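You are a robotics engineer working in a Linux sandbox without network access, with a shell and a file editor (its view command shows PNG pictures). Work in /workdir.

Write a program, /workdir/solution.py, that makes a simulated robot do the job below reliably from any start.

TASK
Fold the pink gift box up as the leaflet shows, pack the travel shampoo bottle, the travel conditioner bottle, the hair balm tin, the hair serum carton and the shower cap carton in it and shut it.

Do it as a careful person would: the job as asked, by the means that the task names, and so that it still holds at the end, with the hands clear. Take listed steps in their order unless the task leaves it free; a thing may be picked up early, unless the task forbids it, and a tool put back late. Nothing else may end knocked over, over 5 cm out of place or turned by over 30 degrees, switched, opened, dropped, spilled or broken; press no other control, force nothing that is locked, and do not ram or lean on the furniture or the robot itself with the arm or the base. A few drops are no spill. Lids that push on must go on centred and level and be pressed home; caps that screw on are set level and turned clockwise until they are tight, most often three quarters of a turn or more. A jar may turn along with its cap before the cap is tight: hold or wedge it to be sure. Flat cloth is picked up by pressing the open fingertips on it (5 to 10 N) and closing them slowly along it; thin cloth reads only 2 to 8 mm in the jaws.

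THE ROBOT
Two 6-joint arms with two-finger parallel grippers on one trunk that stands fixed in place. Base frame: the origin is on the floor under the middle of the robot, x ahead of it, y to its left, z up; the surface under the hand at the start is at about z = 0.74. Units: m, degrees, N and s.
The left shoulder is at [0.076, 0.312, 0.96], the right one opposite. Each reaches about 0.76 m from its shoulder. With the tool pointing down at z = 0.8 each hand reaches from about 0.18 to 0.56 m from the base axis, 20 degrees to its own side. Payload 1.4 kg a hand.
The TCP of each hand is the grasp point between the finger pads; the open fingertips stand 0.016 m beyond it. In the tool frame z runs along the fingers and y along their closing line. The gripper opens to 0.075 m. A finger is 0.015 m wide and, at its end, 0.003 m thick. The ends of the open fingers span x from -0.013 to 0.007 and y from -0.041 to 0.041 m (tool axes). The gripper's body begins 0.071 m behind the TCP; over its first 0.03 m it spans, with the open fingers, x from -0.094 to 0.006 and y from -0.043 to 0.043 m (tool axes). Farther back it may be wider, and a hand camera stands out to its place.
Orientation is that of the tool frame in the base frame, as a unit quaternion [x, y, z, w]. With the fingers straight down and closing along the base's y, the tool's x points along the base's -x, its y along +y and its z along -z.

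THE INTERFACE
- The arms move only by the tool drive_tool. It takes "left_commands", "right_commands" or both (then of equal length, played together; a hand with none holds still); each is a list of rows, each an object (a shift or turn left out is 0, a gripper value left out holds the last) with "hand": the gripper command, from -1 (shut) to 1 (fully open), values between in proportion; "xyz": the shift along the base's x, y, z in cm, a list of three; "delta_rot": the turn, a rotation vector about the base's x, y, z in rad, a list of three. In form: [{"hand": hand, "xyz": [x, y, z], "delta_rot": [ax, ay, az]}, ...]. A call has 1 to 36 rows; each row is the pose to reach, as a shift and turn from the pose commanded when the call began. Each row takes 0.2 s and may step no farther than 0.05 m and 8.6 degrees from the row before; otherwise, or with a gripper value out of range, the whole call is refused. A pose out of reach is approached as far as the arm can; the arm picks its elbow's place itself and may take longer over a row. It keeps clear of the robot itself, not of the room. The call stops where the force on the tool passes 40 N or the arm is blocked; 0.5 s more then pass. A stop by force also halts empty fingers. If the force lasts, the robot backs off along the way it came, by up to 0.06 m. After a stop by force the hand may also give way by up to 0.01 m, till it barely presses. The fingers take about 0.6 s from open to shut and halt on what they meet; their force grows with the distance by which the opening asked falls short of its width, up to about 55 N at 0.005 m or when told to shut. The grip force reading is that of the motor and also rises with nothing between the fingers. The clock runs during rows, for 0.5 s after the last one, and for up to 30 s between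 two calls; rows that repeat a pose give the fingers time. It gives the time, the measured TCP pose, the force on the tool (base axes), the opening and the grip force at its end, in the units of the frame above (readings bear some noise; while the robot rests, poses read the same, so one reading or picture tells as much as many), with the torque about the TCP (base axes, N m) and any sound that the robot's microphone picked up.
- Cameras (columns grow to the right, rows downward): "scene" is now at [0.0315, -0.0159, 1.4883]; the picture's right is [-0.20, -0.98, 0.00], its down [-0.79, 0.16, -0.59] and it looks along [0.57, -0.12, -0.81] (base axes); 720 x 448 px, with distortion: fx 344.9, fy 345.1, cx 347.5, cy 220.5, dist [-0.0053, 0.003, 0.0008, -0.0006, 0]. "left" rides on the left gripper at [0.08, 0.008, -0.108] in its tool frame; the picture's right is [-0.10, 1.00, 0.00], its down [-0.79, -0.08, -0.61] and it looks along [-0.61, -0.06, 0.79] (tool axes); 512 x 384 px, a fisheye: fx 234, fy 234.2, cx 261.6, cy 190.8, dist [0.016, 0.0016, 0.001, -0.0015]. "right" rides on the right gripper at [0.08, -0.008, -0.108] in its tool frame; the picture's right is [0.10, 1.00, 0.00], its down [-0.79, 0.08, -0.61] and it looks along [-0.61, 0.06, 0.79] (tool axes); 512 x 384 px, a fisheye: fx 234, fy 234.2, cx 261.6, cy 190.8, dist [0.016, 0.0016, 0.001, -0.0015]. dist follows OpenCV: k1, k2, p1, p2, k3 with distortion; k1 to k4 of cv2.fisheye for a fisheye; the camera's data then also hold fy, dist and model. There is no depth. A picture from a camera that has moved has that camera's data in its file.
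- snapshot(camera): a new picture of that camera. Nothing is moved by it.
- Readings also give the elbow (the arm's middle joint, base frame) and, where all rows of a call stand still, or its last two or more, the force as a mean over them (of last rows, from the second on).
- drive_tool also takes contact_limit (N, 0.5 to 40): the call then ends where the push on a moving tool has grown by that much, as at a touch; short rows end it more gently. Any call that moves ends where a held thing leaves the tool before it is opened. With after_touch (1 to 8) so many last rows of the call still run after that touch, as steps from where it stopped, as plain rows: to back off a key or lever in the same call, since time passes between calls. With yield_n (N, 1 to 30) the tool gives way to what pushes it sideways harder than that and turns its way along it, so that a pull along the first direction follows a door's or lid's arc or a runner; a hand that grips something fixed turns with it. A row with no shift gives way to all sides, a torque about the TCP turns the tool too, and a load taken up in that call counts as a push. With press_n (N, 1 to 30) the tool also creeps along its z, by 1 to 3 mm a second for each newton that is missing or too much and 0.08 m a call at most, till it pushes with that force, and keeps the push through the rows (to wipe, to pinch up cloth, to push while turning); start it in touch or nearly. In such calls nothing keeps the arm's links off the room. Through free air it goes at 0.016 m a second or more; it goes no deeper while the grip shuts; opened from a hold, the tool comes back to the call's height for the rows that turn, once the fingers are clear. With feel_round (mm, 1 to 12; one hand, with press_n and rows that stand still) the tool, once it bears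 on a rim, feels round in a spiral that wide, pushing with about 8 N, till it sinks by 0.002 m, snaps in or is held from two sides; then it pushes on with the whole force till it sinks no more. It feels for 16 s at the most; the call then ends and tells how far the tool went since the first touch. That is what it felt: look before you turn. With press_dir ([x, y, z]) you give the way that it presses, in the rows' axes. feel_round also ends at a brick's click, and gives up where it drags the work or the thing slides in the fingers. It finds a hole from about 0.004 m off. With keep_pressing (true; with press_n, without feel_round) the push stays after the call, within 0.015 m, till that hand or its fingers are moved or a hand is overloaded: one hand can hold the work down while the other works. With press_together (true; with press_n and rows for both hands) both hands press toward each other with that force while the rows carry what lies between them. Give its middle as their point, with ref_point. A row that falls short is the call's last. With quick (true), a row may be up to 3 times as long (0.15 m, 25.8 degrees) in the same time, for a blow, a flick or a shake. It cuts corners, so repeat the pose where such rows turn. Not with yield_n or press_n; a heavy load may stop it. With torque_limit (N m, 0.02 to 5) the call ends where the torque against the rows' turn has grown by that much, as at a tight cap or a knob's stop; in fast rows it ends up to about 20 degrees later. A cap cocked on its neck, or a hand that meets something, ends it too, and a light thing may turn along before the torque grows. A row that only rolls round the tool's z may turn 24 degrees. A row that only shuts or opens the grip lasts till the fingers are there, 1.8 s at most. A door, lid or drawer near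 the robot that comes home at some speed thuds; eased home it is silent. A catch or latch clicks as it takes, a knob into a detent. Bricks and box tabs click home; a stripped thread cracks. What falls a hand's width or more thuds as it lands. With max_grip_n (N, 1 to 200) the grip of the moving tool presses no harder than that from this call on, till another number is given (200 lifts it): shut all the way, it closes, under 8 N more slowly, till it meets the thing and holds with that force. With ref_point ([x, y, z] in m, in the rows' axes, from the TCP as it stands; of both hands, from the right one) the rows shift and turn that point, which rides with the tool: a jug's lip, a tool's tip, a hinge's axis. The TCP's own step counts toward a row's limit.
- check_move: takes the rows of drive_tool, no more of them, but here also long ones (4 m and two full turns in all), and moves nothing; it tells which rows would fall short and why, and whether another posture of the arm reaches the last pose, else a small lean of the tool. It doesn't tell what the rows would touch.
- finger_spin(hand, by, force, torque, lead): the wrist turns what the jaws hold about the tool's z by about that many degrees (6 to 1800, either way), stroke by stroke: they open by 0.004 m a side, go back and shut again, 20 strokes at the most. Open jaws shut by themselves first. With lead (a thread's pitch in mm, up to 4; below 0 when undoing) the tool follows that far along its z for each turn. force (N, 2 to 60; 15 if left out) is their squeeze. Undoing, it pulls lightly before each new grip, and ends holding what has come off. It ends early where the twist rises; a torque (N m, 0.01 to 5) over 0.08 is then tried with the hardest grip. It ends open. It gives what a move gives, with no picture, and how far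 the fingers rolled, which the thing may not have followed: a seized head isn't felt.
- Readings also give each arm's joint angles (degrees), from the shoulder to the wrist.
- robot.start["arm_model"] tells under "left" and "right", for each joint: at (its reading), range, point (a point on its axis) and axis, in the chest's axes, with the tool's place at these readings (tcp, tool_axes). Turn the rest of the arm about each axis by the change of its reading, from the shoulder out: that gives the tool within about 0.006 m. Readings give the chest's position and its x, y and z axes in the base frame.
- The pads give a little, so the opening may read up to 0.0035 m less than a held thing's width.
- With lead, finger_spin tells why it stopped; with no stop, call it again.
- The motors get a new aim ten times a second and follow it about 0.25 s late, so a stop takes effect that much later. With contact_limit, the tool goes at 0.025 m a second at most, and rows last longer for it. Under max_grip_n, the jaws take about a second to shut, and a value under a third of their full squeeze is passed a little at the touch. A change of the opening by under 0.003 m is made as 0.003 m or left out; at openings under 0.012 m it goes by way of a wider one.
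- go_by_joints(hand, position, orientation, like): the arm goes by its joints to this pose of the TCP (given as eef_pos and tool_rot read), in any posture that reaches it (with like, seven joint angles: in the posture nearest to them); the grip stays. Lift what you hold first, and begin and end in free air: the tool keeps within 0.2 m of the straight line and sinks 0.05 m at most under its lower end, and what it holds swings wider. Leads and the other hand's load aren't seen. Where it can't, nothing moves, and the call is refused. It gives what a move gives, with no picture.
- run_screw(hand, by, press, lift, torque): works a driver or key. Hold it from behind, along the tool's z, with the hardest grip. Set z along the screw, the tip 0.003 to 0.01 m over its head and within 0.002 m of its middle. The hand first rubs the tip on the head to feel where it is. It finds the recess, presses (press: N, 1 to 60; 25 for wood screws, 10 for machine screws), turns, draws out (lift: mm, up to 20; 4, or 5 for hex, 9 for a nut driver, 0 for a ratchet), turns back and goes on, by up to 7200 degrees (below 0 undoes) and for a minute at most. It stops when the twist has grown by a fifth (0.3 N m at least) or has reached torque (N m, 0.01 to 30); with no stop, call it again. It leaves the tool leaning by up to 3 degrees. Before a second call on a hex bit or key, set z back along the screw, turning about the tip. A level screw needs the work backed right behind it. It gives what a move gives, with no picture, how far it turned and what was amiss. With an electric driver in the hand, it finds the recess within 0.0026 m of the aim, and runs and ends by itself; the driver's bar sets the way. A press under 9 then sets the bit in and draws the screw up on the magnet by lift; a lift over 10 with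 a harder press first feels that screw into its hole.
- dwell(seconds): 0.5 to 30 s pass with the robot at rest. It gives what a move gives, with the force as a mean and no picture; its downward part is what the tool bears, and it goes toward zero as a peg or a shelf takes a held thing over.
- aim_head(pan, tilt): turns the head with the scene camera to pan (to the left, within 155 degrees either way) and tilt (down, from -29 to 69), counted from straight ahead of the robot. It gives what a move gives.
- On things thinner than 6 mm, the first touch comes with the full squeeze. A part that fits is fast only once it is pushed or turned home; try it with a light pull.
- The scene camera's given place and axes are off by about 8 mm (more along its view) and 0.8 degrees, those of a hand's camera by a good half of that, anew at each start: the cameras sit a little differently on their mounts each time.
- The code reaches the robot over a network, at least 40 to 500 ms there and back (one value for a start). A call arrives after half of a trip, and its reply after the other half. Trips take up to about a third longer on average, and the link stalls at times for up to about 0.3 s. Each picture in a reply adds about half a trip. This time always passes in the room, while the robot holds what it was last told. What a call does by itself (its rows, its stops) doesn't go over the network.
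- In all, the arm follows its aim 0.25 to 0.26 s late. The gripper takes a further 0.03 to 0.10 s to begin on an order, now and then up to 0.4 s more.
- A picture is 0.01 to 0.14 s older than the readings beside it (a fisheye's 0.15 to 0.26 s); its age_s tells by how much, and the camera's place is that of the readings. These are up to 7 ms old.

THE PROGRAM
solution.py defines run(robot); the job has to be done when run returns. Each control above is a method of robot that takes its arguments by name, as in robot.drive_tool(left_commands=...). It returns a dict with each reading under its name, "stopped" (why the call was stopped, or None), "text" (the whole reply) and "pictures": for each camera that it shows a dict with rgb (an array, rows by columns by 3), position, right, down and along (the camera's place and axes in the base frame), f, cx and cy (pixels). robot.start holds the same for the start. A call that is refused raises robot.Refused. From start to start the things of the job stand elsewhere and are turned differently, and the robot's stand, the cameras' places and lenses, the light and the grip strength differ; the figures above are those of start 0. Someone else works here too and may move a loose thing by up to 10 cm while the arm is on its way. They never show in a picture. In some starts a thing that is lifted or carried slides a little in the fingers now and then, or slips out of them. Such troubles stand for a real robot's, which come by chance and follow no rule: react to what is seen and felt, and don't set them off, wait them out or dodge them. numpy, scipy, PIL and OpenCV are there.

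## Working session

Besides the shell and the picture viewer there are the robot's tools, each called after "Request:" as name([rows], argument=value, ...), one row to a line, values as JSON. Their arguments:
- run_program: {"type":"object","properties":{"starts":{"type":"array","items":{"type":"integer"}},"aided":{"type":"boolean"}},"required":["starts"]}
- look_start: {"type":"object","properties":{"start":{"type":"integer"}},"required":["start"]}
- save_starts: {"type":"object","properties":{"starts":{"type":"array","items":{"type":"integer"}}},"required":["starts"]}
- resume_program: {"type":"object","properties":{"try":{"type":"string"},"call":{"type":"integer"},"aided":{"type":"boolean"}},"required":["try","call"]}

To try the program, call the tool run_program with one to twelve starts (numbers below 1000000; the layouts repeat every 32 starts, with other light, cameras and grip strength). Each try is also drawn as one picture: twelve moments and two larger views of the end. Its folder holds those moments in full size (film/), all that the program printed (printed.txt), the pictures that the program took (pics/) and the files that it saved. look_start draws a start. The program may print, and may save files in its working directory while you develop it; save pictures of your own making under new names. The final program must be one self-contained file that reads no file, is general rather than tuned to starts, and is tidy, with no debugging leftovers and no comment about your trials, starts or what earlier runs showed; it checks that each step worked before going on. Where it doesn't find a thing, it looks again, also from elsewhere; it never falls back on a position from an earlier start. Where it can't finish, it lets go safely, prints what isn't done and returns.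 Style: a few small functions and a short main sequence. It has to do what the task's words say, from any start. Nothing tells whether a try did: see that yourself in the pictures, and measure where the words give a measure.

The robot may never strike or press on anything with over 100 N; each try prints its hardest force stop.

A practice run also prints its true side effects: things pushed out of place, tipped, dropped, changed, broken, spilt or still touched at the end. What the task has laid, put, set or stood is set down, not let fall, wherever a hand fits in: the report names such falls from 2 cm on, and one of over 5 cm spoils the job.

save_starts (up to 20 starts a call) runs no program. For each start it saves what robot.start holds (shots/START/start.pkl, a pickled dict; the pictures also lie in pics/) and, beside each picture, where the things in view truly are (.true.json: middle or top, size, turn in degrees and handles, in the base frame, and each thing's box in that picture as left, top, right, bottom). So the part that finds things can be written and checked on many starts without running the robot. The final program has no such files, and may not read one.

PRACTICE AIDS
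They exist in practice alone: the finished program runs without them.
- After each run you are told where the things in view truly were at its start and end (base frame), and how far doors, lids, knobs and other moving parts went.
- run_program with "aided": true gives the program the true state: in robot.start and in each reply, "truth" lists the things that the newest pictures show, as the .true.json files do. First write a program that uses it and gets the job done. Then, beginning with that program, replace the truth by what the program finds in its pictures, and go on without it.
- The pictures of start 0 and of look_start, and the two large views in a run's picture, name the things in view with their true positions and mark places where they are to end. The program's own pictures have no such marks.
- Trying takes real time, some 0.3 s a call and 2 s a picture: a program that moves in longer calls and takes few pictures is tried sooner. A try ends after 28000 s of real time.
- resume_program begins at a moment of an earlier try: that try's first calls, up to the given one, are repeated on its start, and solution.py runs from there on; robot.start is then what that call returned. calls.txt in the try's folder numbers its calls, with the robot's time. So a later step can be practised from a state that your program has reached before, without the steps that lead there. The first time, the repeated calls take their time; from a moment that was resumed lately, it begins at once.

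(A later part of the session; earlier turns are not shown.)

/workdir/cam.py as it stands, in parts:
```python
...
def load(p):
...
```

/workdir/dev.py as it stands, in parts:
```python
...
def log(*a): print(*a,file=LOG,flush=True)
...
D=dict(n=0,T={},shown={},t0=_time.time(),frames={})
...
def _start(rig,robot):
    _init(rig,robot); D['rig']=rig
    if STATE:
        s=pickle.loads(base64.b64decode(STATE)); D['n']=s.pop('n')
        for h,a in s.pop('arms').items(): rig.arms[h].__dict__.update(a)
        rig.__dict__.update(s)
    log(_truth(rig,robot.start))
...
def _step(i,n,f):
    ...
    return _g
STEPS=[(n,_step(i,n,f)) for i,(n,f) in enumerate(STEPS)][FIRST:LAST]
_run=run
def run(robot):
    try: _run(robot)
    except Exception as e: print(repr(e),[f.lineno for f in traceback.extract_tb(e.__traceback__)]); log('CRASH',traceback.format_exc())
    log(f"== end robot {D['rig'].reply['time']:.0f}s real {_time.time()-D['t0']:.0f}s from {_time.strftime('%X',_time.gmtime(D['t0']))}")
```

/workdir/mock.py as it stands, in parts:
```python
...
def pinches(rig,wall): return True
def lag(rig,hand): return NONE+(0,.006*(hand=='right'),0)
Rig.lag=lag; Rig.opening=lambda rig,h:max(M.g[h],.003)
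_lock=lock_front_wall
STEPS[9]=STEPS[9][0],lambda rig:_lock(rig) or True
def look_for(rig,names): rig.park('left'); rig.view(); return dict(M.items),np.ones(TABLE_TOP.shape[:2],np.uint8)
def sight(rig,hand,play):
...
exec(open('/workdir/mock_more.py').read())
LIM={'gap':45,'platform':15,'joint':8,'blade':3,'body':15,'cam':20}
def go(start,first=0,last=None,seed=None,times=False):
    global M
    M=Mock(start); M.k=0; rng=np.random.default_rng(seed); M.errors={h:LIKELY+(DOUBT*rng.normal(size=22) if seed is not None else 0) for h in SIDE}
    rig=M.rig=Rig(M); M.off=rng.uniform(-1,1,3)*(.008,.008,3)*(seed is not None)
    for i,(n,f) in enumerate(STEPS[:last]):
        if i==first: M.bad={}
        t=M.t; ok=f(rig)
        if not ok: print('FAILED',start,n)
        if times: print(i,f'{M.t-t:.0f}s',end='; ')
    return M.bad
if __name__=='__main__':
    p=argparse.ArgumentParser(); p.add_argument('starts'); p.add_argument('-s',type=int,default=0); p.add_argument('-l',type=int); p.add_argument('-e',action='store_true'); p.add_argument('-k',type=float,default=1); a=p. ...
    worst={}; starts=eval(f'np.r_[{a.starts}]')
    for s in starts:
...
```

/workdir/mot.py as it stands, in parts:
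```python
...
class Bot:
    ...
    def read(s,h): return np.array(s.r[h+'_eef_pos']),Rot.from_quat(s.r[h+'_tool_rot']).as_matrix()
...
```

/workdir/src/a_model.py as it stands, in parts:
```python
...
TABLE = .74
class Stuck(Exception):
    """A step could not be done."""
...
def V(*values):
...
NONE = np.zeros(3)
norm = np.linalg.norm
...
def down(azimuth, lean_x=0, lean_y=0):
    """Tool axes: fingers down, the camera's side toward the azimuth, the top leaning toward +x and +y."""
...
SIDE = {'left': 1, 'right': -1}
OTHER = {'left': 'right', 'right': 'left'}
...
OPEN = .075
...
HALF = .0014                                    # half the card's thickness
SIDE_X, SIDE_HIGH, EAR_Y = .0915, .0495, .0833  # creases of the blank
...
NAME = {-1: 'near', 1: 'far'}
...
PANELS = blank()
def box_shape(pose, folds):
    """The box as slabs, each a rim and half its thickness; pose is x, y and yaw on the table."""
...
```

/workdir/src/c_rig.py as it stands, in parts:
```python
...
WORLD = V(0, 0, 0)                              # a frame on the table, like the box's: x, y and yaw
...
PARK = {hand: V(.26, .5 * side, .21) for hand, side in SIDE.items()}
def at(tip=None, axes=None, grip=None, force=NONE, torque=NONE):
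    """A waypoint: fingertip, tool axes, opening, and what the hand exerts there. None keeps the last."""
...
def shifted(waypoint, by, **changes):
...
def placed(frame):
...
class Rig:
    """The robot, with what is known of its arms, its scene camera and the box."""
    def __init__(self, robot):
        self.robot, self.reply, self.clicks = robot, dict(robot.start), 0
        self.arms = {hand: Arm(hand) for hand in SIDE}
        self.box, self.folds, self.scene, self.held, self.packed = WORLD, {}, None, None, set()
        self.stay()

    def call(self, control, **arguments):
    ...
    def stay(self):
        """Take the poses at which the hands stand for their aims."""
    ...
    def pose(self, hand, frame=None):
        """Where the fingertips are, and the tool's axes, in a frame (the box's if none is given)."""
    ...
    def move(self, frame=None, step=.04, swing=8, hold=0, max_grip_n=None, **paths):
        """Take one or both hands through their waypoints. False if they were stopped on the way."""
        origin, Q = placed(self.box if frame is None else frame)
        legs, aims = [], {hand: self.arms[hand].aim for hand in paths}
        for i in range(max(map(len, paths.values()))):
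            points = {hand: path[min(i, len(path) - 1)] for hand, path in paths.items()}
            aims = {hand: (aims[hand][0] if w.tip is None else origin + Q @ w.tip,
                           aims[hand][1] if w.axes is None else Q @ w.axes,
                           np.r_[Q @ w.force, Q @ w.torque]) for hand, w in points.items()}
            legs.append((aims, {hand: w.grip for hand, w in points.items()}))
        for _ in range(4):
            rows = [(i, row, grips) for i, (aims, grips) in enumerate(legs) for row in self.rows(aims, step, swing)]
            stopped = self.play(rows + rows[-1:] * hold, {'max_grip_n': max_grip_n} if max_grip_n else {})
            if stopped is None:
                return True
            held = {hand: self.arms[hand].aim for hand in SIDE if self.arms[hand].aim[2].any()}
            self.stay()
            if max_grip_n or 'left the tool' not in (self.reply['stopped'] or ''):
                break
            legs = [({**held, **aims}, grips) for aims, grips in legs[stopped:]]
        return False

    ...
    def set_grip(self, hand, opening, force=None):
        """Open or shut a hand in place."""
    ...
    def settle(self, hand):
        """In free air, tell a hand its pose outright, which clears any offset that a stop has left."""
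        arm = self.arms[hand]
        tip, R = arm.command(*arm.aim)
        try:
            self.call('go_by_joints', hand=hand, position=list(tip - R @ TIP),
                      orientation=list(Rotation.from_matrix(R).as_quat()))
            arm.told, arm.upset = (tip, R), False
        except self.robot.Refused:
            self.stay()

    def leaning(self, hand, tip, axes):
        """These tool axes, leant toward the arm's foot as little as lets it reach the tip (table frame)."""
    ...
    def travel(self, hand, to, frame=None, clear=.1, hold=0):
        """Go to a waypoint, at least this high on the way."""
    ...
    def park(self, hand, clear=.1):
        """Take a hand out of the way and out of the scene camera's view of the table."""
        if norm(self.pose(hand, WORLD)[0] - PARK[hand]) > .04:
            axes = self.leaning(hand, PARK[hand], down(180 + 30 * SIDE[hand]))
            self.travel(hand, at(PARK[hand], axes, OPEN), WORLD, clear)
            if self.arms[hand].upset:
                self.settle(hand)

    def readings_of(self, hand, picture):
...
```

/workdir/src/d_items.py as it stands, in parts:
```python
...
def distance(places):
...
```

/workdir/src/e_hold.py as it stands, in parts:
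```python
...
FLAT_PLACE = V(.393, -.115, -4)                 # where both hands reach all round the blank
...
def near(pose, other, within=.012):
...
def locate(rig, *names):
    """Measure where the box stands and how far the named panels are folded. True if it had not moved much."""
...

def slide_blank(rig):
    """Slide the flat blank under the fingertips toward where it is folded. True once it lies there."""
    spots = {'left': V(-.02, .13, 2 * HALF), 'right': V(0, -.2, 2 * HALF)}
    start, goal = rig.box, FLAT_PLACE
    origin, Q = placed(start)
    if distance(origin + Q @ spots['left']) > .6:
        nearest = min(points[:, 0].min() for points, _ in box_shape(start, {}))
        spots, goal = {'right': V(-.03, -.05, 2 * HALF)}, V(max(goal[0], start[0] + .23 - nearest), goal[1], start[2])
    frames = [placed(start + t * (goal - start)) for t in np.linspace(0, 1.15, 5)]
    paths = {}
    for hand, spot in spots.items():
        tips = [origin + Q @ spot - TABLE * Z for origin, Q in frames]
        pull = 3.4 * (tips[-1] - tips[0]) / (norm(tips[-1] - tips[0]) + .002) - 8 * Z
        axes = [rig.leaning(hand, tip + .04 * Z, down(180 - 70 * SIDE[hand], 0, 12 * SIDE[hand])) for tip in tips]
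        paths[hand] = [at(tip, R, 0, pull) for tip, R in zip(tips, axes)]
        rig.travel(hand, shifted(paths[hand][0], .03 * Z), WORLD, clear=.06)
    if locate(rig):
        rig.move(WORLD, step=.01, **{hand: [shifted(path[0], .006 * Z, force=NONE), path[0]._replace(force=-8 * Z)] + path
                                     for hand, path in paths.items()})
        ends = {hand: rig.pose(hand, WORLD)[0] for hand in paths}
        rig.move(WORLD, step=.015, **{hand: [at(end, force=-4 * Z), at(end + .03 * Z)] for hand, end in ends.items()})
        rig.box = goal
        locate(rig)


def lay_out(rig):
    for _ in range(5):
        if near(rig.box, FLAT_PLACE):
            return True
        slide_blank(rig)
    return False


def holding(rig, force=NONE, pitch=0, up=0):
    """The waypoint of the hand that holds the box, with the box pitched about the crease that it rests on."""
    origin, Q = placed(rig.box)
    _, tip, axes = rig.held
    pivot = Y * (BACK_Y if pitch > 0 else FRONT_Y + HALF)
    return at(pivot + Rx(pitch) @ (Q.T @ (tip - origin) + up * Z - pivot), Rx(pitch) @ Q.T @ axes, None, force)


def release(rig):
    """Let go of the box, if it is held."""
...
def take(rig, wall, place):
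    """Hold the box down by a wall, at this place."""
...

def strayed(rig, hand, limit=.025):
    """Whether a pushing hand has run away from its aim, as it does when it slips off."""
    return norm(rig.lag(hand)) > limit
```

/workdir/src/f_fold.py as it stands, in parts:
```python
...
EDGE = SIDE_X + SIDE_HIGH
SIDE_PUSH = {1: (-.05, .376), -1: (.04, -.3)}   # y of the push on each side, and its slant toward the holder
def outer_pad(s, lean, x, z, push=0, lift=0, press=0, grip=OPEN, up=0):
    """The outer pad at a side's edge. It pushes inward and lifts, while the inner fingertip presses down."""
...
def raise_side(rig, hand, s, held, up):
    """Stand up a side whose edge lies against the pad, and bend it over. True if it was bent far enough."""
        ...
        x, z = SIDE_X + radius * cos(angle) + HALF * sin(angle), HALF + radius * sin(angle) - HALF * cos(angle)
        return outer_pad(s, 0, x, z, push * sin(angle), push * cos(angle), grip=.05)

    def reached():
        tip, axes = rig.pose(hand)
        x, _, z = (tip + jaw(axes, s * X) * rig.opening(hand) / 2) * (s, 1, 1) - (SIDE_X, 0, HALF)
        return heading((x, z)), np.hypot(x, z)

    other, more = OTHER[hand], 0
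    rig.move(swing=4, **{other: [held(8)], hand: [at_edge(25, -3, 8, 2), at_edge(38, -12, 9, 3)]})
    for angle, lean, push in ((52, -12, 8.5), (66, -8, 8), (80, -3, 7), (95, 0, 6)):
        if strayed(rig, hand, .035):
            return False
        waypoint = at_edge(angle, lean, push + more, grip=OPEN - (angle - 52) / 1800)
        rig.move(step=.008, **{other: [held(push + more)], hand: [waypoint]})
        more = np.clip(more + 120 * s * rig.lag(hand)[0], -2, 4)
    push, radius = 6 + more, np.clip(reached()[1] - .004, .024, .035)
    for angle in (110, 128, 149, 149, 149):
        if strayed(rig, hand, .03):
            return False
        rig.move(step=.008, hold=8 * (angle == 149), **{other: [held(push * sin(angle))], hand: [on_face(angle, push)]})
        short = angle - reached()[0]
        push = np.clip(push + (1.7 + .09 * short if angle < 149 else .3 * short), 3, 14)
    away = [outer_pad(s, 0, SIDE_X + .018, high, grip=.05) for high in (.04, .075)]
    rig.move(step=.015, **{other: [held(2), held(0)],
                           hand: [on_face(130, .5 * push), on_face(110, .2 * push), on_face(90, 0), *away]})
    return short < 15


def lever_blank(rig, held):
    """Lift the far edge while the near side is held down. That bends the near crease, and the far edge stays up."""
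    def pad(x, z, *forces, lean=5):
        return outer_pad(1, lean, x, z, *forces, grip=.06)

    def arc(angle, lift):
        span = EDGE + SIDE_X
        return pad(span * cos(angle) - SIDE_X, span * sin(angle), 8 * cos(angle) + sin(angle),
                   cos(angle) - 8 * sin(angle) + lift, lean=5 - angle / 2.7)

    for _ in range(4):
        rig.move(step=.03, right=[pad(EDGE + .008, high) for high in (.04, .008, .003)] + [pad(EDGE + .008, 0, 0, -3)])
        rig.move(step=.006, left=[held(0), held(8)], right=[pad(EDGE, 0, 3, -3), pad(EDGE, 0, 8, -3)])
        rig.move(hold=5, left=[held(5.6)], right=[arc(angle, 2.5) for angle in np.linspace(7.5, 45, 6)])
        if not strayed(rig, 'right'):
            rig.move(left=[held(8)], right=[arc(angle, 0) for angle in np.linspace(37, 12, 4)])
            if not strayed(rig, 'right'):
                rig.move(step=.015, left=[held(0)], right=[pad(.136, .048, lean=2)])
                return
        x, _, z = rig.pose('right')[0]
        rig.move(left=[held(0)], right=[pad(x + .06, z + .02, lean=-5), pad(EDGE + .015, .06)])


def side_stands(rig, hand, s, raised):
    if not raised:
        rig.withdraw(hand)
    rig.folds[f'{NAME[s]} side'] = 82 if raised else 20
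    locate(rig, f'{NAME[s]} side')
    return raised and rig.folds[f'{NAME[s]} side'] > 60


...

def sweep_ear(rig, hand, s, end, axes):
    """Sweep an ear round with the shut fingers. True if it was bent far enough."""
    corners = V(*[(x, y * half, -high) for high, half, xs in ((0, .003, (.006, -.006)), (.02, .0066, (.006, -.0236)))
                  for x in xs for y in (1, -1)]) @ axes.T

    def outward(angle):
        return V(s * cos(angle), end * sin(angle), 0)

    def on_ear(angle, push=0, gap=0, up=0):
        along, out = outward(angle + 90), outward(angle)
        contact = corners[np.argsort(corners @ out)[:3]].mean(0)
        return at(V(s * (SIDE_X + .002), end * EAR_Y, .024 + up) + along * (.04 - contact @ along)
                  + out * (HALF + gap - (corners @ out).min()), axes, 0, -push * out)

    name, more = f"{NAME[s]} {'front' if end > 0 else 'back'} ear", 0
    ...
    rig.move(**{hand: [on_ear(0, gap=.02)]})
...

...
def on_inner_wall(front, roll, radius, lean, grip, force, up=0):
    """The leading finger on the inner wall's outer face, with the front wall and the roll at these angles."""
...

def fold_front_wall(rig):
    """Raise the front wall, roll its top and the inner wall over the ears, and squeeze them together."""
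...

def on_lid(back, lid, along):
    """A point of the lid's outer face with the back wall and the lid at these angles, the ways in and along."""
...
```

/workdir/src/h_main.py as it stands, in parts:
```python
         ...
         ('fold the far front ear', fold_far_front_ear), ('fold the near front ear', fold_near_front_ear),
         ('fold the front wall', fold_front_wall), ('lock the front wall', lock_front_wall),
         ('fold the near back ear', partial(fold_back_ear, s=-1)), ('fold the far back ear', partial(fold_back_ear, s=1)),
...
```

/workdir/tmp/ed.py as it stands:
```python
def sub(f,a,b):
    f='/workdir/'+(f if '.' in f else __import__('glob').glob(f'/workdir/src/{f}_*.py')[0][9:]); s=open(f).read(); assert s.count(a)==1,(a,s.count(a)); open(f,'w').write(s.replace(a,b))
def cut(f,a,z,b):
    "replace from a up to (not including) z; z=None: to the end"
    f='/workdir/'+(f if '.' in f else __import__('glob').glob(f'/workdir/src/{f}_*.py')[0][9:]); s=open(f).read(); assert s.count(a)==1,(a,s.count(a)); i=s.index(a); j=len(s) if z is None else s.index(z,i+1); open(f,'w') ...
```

```bash
cd /workdir; cp -r src old/src_067; python3 - <<'E'
import sys; sys.path.insert(0,'tmp')
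from ed import *
# --- rig: settle after stops
sub('c',"""        self.box, self.folds, self.scene, self.held, self.packed = WORLD, {}, None, None, set()
""","""        self.box, self.folds, self.scene, self.held, self.packed = WORLD, {}, None, None, set()
        self.stopped = False
""")
sub('c',"""        legs, aims = [], {hand: self.arms[hand].aim for hand in paths}
""","""        for hand in paths:
            if self.arms[hand].upset:
                self.settle(hand)
        legs, aims = [], {hand: self.arms[hand].aim for hand in paths}
""")
sub('c',"""            if stopped is None:
                return True
""","""            self.stopped = stopped is not None
            if not self.stopped:
                return True
""")
sub('c',"""In free air, tell a hand its pose outright""","""Tell a hand its pose outright""")
sub('c',"""        except self.robot.Refused:
            self.stay()
""","""        except self.robot.Refused:
            pass
""")
sub('c',"""            self.travel(hand, at(PARK[hand], axes, OPEN), WORLD, clear)
            if self.arms[hand].upset:
                self.settle(hand)
""","""            self.travel(hand, at(PARK[hand], axes, OPEN), WORLD, clear)
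""")
# --- sliding
cut('e','def slide_blank(rig):','def holding(','''def slide_blank(rig):
    """Slide the flat blank under the fingertips toward where it is folded."""
    spots = {'left': V(-.02, .13, 2 * HALF), 'right': V(0, -.2, 2 * HALF)}
    start, goal = rig.box, FLAT_PLACE
    origin, Q = placed(start)
    if distance(origin + Q @ spots['left']) > .6:
        nearest = min(points[:, 0].min() for points, _ in box_shape(start, {}))
        spots, goal = {'right': V(-.03, -.05, 2 * HALF)}, V(max(goal[0], start[0] + .23 - nearest), goal[1], start[2])
    frames = [placed(start + t * (goal - start)) for t in np.linspace(0, 1.15, 5)]
    paths = {}
    for hand, spot in spots.items():
        tips = [origin + Q @ spot - TABLE * Z for origin, Q in frames]
        pull = 4.4 * (tips[-1] - tips[0]) / (norm(tips[-1] - tips[0]) + .002) - 8 * Z
        axes = [rig.leaning(hand, tip + .04 * Z, down(180 - 70 * SIDE[hand], 0, 12 * SIDE[hand])) for tip in tips]
        paths[hand] = [at(tip, R, 0, pull) for tip, R in zip(tips, axes)]
        rig.travel(hand, shifted(paths[hand][0], .03 * Z, force=NONE), WORLD, clear=.06)
    if locate(rig):
        rig.move(WORLD, step=.01, **{hand: [shifted(way[0], .006 * Z, force=NONE), way[0]._replace(force=-8 * Z), *way]
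                                     for hand, way in paths.items()})
        rig.move(WORLD, step=.005, **{hand: [shifted(way[-1], (way[-1].tip - rig.pose(hand, WORLD)[0]) * (1, 1, 0))]
                                      for hand, way in paths.items()})
        ends = {hand: rig.pose(hand, WORLD)[0] for hand in paths}
        rig.move(WORLD, step=.015, **{hand: [at(end, force=-4 * Z), at(end + .03 * Z)] for hand, end in ends.items()})
        rig.box = goal
        locate(rig)


def lay_out(rig, within=.012):
    for tries in range(6):
        if near(rig.box, FLAT_PLACE, within + .001 * tries):
            return True
        slide_blank(rig)
    return False


''')
sub('e',"""def strayed(rig, hand, limit=.025):
    \"\"\"Whether a pushing hand has run away from its aim, as it does when it slips off.\"\"\"
    return norm(rig.lag(hand)) > limit
""","""def strayed(rig, hand, limit=.025):
    \"\"\"Whether a pushing hand was stopped or has run away from its aim, as it does when it slips off.\"\"\"
    return rig.stopped or norm(rig.lag(hand)) > limit


def stand_back(rig):
    \"\"\"Let go of everything, take the hands up and apart, and look at the box.\"\"\"
    release(rig)
    here = {hand: rig.pose(hand, WORLD) for hand in SIDE}
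    for hand in SIDE:
        if norm(here[hand][0] - PARK[hand]) < .04:
            del here[hand]
    for up, apart in ((0, 0), (.06, 0), (.08, .07)) if here else ():
        rig.move(WORLD, step=.02, **{hand: [at(tip + (0, apart * SIDE[hand], up), R)] for hand, (tip, R) in here.items()})
    for hand in SIDE:
        rig.park(hand)
    locate(rig)
""")
# --- sides
cut('f',"""    other, more = OTHER[hand], 0""","""    push, radius = 6 + more""","""    other, more = OTHER[hand], 0
    rig.move(swing=4, **{other: [held(8)], hand: [at_edge(25, -3, 8, 2), at_edge(38, -12, 9, 3)]})
    for angle, lean, push in ((52, -12, 8.5), (66, -8, 8), (80, -3, 7), (95, 0, 6)):
        if strayed(rig, hand, .035):
            return False
        waypoint = at_edge(angle, lean, push + more, grip=OPEN - (angle - 52) / 1800)
        rig.move(step=.008, **{other: [held(push + more)], hand: [waypoint]})
        behind = s * rig.lag(hand)[0]
        if angle > 60 and behind > .011:
            rig.move(step=.012, **{other: [held(5), held(2), held(0)],
                                   hand: [at_edge(35, -10, 6), at_edge(22, -3, 2), outer_pad(s, 0, EDGE + .01, .015)]})
            return False
        more = np.clip(more + 120 * behind, -2, 4)
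""")
sub('f',"""                rig.move(step=.015, left=[held(0)], right=[pad(.136, .048, lean=2)])
                return
""","""                rig.move(step=.015, left=[held(0)], right=[pad(.136, .048, lean=2)])
                rig.folds['near side'] = 7
                return
""")
cut('f',"def side_stands(","def sweep_ear(",'''def side_stands(rig, s):
    rig.folds[f'{NAME[s]} side'] = 82
    locate(rig, f'{NAME[s]} side')
    return rig.folds[f'{NAME[s]} side'] > 60


def fold_far_side(rig):
    def held(push):
        return at(spot, force=(push / 2, -push * SIDE_PUSH[1][1] / 2, -23))

    spot = V(-.125, .05, .003)
    if not near(rig.box, FLAT_PLACE, .025):
        lay_out(rig)
    rig.travel('left', at(spot + .04 * Z, down(90, 0, 5), 0), clear=.07)
    rig.travel('right', outer_pad(1, 5, EDGE + .012, .05, grip=.06), clear=.07)
    if not locate(rig):
        return False
    rig.move(step=.03, left=[at(spot + .04 * Z), at(spot + .008 * Z), at()]
             + [at(spot, force=-press * Z) for press in (3, 8, 13, 18, 22)])
    if 'near side' not in rig.folds:
        lever_blank(rig, held)
    rig.move(step=.015, right=[outer_pad(1, lean, EDGE + .012, z) for lean, z in ((4, .045), (12, .02), (12, .002))])
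    rig.move(step=.006, left=[held(0), held(7)], right=[outer_pad(1, 12, EDGE - .002, .003, push) for push in (3, 7)])
    raised = raise_side(rig, 'right', 1, held, .016)
    if raised:
        rig.move(step=.01, left=[at(spot), at(spot + .03 * Z)])
    return raised and side_stands(rig, 1)


def fold_near_side(rig):
    def held(push):
        return holding(rig, (-push / 2, -push * SIDE_PUSH[-1][1] / 2, -20))

    take(rig, 'far side', FLAT_PLACE)
    rig.folds['far side'] = 89
    rig.travel('left', outer_pad(-1, 2, EDGE + .01, .04), clear=.05)
    rig.move(step=.03, left=[outer_pad(-1, 2, EDGE + .01, high) for high in (.02, .01, .003)]
             + [outer_pad(-1, 2, EDGE + .01, 0, 0, -3)])
    rig.move(step=.006, right=[held(0), held(8)], left=[outer_pad(-1, 2, EDGE - .002, .001, push, -2) for push in (3, 8)])
    return raise_side(rig, 'left', -1, held, .013) and side_stands(rig, -1)


''')
# --- front wall
cut('f',"def fold_front_wall(rig):","def on_lid(",'''def lift_front_wall(rig):
    """Tip the box to get a finger under the inner wall's edge, and stand the front wall up."""
    def at_edge(front, roll, force):
        return on_inner_wall(front, roll, .0465, 22, 0, force, .017)

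    rig.move(step=.025, right=[holding(rig), holding(rig, pitch=7, up=.003)],
             left=[at(V(0, .15, .09), down(180, 0, 22), 0), at(V(0, .21, .06)), at(V(0, .21, .012))])
    rig.move(step=.008, left=[at_edge(13, 4, (-2, 0)), at_edge(13, 4, (-3, 0))])
    rig.move(left=[at_edge(13, 6, (-3, 1))], right=[holding(rig), holding(rig, (0, 2, -18))])
    rig.move(step=.012, left=[at_edge(30, 20, (-3, 1)), at_edge(50, 30, (-3, 0))])
    for stage in ((70, 36, .034, 22, 0, (-3, -1)), (88, 45, .034, 22, .04, (-2.5, -3)),
                  (90, 72, .034, 22, .06, (-1.5, -5))):
        rig.move(step=.01, left=[on_inner_wall(*stage)])


def fold_front_wall(rig):
    """Roll the front wall over the ears, pinch it, and press till the inner wall's two tabs click home."""
    take(rig, 'near side', FLAT_PLACE)
    if rig.folds.get('front', 0) < 20:
        lift_front_wall(rig)
    else:
        rig.travel('left', at(V(0, .135, .052), down(180, 0, 35), OPEN))
        rig.move(step=.01, left=[at(V(0, .07, .054), force=-2 * Y)])
    for stage in ((90, 100, .034, 22, .06, (-1, -6)), (90, 130, .036, 18, .044, (-1, -7)),
                  (90, 150, .038, 8, .034, (-2, -8)), (90, 155, .04, 0, .028, (-3, -8))):
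        rig.move(step=.01, left=[on_inner_wall(*stage)])
    rig.clicks = 0
    rig.move(hold=3, left=[at(V(0, EAR_Y, .018), grip=0, force=-3 * Y)])
    if pinches(rig, 'front'):
        rig.move(hold=6, left=[at(force=(0, -2, -press)) for press in (8, 15, 22)])
    rig.move(left=[at(V(0, EAR_Y, .02))])
    rig.set_grip('left', .03)
    rig.move(left=[at(V(0, EAR_Y, .07))])
    rig.folds.update(front=90, top=90, inner=90)
    if rig.clicks < 2:
        press_front_wall(rig)
    if rig.clicks < 2:
        rig.folds.update(front=50, top=50, inner=50)
        return False
    rig.folds.update({name: 90 for name in PANELS if 'side' in name or 'front' in name})
    return True


def press_front_wall(rig):
    top = V(0, .081, .052)
    rig.move(step=.02, left=[at(top + .02 * Z, down(120, 0, -2), 0), at(top + .006 * Z), at(top, force=-3 * Z)])
    rig.move(left=[at(top, force=-16 * Z)])
    rig.move(left=[at(top), at(top + .04 * Z, down(180), .04)])


def fold_back_ear(rig, s):
    if rig.held and rig.held[0] != 'front':
        release(rig)
        rig.move(right=[at(V(-.09, -.12, .1), down(200, 0, -10))])
    take(rig, 'front', FLAT_PLACE)
    return sweep_ear(rig, 'right', s, -1, down(125, 5, 0) if s < 0 else down(110, 5, -14))


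''')
sub('h',"""('fold the front wall', fold_front_wall), ('lock the front wall', lock_front_wall),""","""('fold the front wall', fold_front_wall),""")
cut('h',"def run(robot):",None,'''def attempt(rig, name, step):
    for _ in range(4):
        if step(rig):
            return
        stand_back(rig)
    raise Stuck(f'four tries to {name} failed')


def run(robot):
    rig = Rig(robot)
    for i, (name, step) in enumerate(STEPS):
        try:
            attempt(rig, name, step)
        except Stuck as trouble:
            print(f'Stopped: {trouble}. Not done:', ', '.join(name for name, _ in STEPS[i:]))
            break
''')
sub('mock.py',"""_lock=lock_front_wall
STEPS[9]=STEPS[9][0],lambda rig:_lock(rig) or True
""","""def press_front_wall(rig): rig.clicks=2
""")
sub('mock.py',"""        t=M.t; ok=f(rig)
""","""        if BACK and i>3: stand_back(rig)
        t=M.t; ok=f(rig)
""")
sub('mock.py',"""p.add_argument('-e',action='store_true');""","""p.add_argument('-e',action='store_true'); p.add_argument('-b',action='store_true');""")
sub('mock.py',"""    worst={}; starts""","""    BACK=a.b; worst={}; starts""")
sub('mock.py',"LIM={'gap':45,","BACK=False; LIM={'gap':25,")
# --- several resume states in one build
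cut('mk',"src=''.join","if a.x:","""src=''.join(open(f).read() for f in sorted(glob.glob('src/[a-z]_*.py'))); st={}
for spec in (a.r or '').split():
    r,s,step,*last=spec.split(':'); run=glob.glob(f'runs/{r}*_start{s}')[0]; step,_,k=step.partition('.'); found=[]
    with open(run+'/data.pkl','rb') as f:
        try:
            while 1:
                x=pickle.load(f)
                if x[0]=='state' and x[1]==int(step): found.append(x)
        except EOFError: pass
    x=found[int(k or 0)]; t=[l for l in open(run+'/log.txt') if l.startswith(f'== {step} ') and f'call {x[2]} ' in l][0].split('robot ')[1].split('s')[0]
    st[float(t)]=(base64.b64encode(x[3]),int(step)+a.o*(int(step)>=10),int(last[0]) if last else a.l); print(run,'call',x[2],'time',t)
""")
sub('mk',"p.add_argument('-s',type=int,default=0);","p.add_argument('-o',type=int,default=0);")
sub('mk',"""f'STATE={st!r}; FIRST={a.s}; LAST={a.l}\\n'""","""f'STATES={st!r}; LAST={a.l}\\n'""")
sub('mk',"[-r RUN -s STEP]","[-r 'RUN:START:STEP[.TRY][:LAST] ...']")
sub('dev.py',"""    if STATE:
        s=pickle.loads(base64.b64decode(STATE)); D['n']=s.pop('n')
""","""    STEPS[:]=STEPS[:LAST]
    if robot.start['time']>1:
        STATE,first,last=STATES[min(STATES,key=lambda t:abs(t-robot.start['time']))]; STEPS[:]=_ALL[first:last]
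        s=pickle.loads(base64.b64decode(STATE)); D['n']=s.pop('n')
""")
sub('dev.py',"STEPS=[(n,_step(i,n,f)) for i,(n,f) in enumerate(STEPS)][FIRST:LAST]","_ALL=[(n,_step(i,n,f)) for i,(n,f) in enumerate(STEPS)]; STEPS=list(_ALL)")
E
./mock.py 0 -s 2 -b 2>&1 | tail -90
```

```text
0 46s; 1 84s; 2 17s; 3 67s; 4 50s; 5 38s; 6 32s; 7 27s; 8 39s; 9 25s; 10 25s; 11 31s; 12 31s; 13 29s; 14 26s; 15 26s; 16 26s; 17 22s; 18 113s; 19 60s; total 1014s calls 435 pics 124
fold_far_side:1208 platform l 8  
fold_far_side>lever_blank:1179 platform l 7  
fold_far_side>lever_blank:1184 platform l 7  
fold_far_side:1213 platform l 7  
fold_far_side>raise_side:1162 platform l 7  
fold_far_side:1216 platform l 11  
stand_back:1105 joint l -5 q3 
stand_back:1105 joint r -24 q3 
stand_back>park:671 joint r -14 q3 
fold_near_side:1229 blade r 1 far back ear 
fold_near_side:1229 gap 23 finger/cam 
fold_near_side>raise_side:1142 blade r 1 far back ear 
fold_near_side>raise_side:1142 gap 6 finger/cam 
fold_near_side>raise_side:1147 blade r 1 far back ear 
fold_near_side>raise_side:1147 gap -4 finger/cam 
fold_near_side>raise_side:1158 blade r 1 far back ear 
fold_near_side>raise_side:1158 gap -4 body/cam 
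fold_near_side>raise_side:1162 blade r 1 far back ear 
fold_near_side>raise_side:1162 gap 19 finger/cam 
stand_back>release:1042 blade r 0 near side 
release>set_grip:633 blade r 0 near side 
fold_far_front_ear>take:1066 blade r 1 far back ear 
fold_near_front_ear>sweep_ear:1250 blade l 3 near front ear 
fold_near_front_ear>sweep_ear:1252 gap 22 cam/wrist 
fold_front_wall>take:1066 blade r 1 near side 
fold_front_wall>lift_front_wall:1290 blade r 1 near side 
fold_front_wall>lift_front_wall:1293 blade r 1 near side 
fold_back_ear>take:1066 blade l 2 near front ear 
fold_back_ear>sweep_ear:1249 platform r 7  
fold_back_ear>sweep_ear:1250 gap 11 wrist/cam 
fold_back_ear>sweep_ear:1252 blade r 1 far back ear 
fold_back_ear>sweep_ear:1252 gap 13 wrist/cam 
fold_back_ear>sweep_ear:1255 gap 10 wrist/cam 
stand_back>release:1042 blade l 2 near front ear 
release>set_grip:633 blade l 2 near front ear 
raise_back_wall>take:1066 blade l 2 near front ear 
raise_back_wall:1366 blade l 0 top 
raise_back_wall:1366 joint r 7 q3 
raise_back_wall:1370 blade l 1 top 
roll_wing>take:1066 blade l 2 near front ear 
take>carry:1075 blade l 2 top 
take>carry:1077 blade l 2 top 
roll_wing:1392 joint r 5 q5 
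roll_wing:1394 joint r 3 q5 
roll_wing:1394 platform r 11  
fold_flap>take:1066 blade l 2 near front ear 
fold_flap>set_grip:633 platform r 7  
fold_flap:1433 body r 2 flap 
fold_flap:1433 cam r 19 lid 
fold_flap:1436 platform r 7  
crease_wing>take:1066 blade l 2 near front ear 
crease_wing:1449 platform r 13  
set_down>take:1066 blade l 2 near front ear 
set_down>release:1042 blade l 2 near front ear 
pack>put:926 joint l -6 q2 
let_go>set_grip:633 joint l -6 q2 
put>let_go:919 joint l -6 q2 
swing_lid_over>take:1066 blade l 2 near front ear 
shut>swing_lid_over:1495 blade l 1 top 
shut>swing_lid_over:1497 blade r 2 flap 
shut>swing_lid_over:1498 blade l 2 near front ear 
shut>swing_lid_over:1498 blade r 2 flap 
swing_lid_over>release:1042 blade l 2 near front ear 
shut>tuck_flap:1517 gap 11 finger/cam 
shut>tuck_flap:1518 gap 17 body/cam 
shut>tuck_flap:1523 blade l 1 flap 
shut>tuck_flap:1525 blade l 1 flap 
shut>tuck_flap:1525 platform l 12  
shut>tuck_flap:1527 blade l 1 lid 
shut>tuck_flap:1528 blade l 1 flap 
shut>tuck_flap:1529 blade l 1 lid Traceback (most recent call last):
  File "<stdin>", line 243, in <module>
  File "/workdir/tmp/ed.py", line 5, in cut
    f='/workdir/'+(f if '.' in f else __import__('glob').glob(f'/workdir/src/{f}_*.py')[0][9:]); s=open(f).read(); assert s.count(a)==1,(a,s.count(a)); i=s.index(a); j=len(s) if z is None else s.index(z,i+1); open(f,'w').write(s[:i]+b+s[j:])
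                                      ~~~~~~~~~~~~~~~~~~~~~~~~~~~~~~~~~~~~~~~~~~~~~~~~~^^^
IndexError: list index out of range
```

```bash
cd /workdir; python3 - <<'E'
import sys; sys.path.insert(0,'tmp')
from ed import *
cut('e',"""    here = {hand: rig.pose(hand, WORLD) for hand in SIDE}""","""    for hand in SIDE:
        rig.park(hand)
    locate""","""    low = {hand: rig.pose(hand, WORLD) for hand in SIDE if rig.pose(hand, WORLD)[0][2] < .15}
    for up, apart in ((0, 0), (.05, 0), (.06, .06)) if low else ():
        rig.move(WORLD, step=.02, **{hand: [at(tip + (0, apart * SIDE[hand], up), R)] for hand, (tip, R) in low.items()})
""")
cut('./mk',"src=''.join","if a.x:","""src=''.join(open(f).read() for f in sorted(glob.glob('src/[a-z]_*.py'))); st={}
for spec in (a.r or '').split():
    r,s,step,*last=spec.split(':'); run=glob.glob(f'runs/{r}*_start{s}')[0]; step,_,k=step.partition('.'); found=[]
    with open(run+'/data.pkl','rb') as f:
        try:
            while 1:
                x=pickle.load(f)
                if x[0]=='state' and x[1]==int(step): found.append(x)
        except EOFError: pass
    x=found[int(k or 0)]; t=[l for l in open(run+'/log.txt') if l.startswith(f'== {step} ') and f'call {x[2]} ' in l][0].split('robot ')[1].split('s')[0]
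    st[float(t)]=(base64.b64encode(x[3]),int(step),int(last[0]) if last else a.l); print(run,'call',x[2],'time',t)
""")
sub('./mk',"p.add_argument('-s',type=int,default=0); ","")
sub('./mk',"""f'STATE={st!r}; FIRST={a.s}; LAST={a.l}\\n'""","""f'STATES={st!r}; LAST={a.l}\\n'""")
sub('./mk',"[-r RUN -s STEP]","[-r 'RUN:START:STEP[.TRY][:LAST] ...']")
sub('dev.py',"""    if STATE:
        s=pickle.loads(base64.b64decode(STATE)); D['n']=s.pop('n')
""","""    STEPS[:]=STEPS[:LAST]
    if robot.start['time']>1:
        STATE,first,last=STATES[min(STATES,key=lambda t:abs(t-robot.start['time']))]; STEPS[:]=_ALL[first:last]
        s=pickle.loads(base64.b64decode(STATE)); D['n']=s.pop('n')
""")
sub('dev.py',"STEPS=[(n,_step(i,n,f)) for i,(n,f) in enumerate(STEPS)][FIRST:LAST]","_ALL=[(n,_step(i,n,f)) for i,(n,f) in enumerate(STEPS)]; STEPS=list(_ALL)")
E
./mock.py 0 -s 2 -b 2>&1 | grep -E 'stand_back|park|travel|Error|FAIL' | grep -v blade; ./mk; python3 -c "import solution; print(len(solution.STEPS))"
```

```text
stand_back:1102 joint l 1 q3 
20
```

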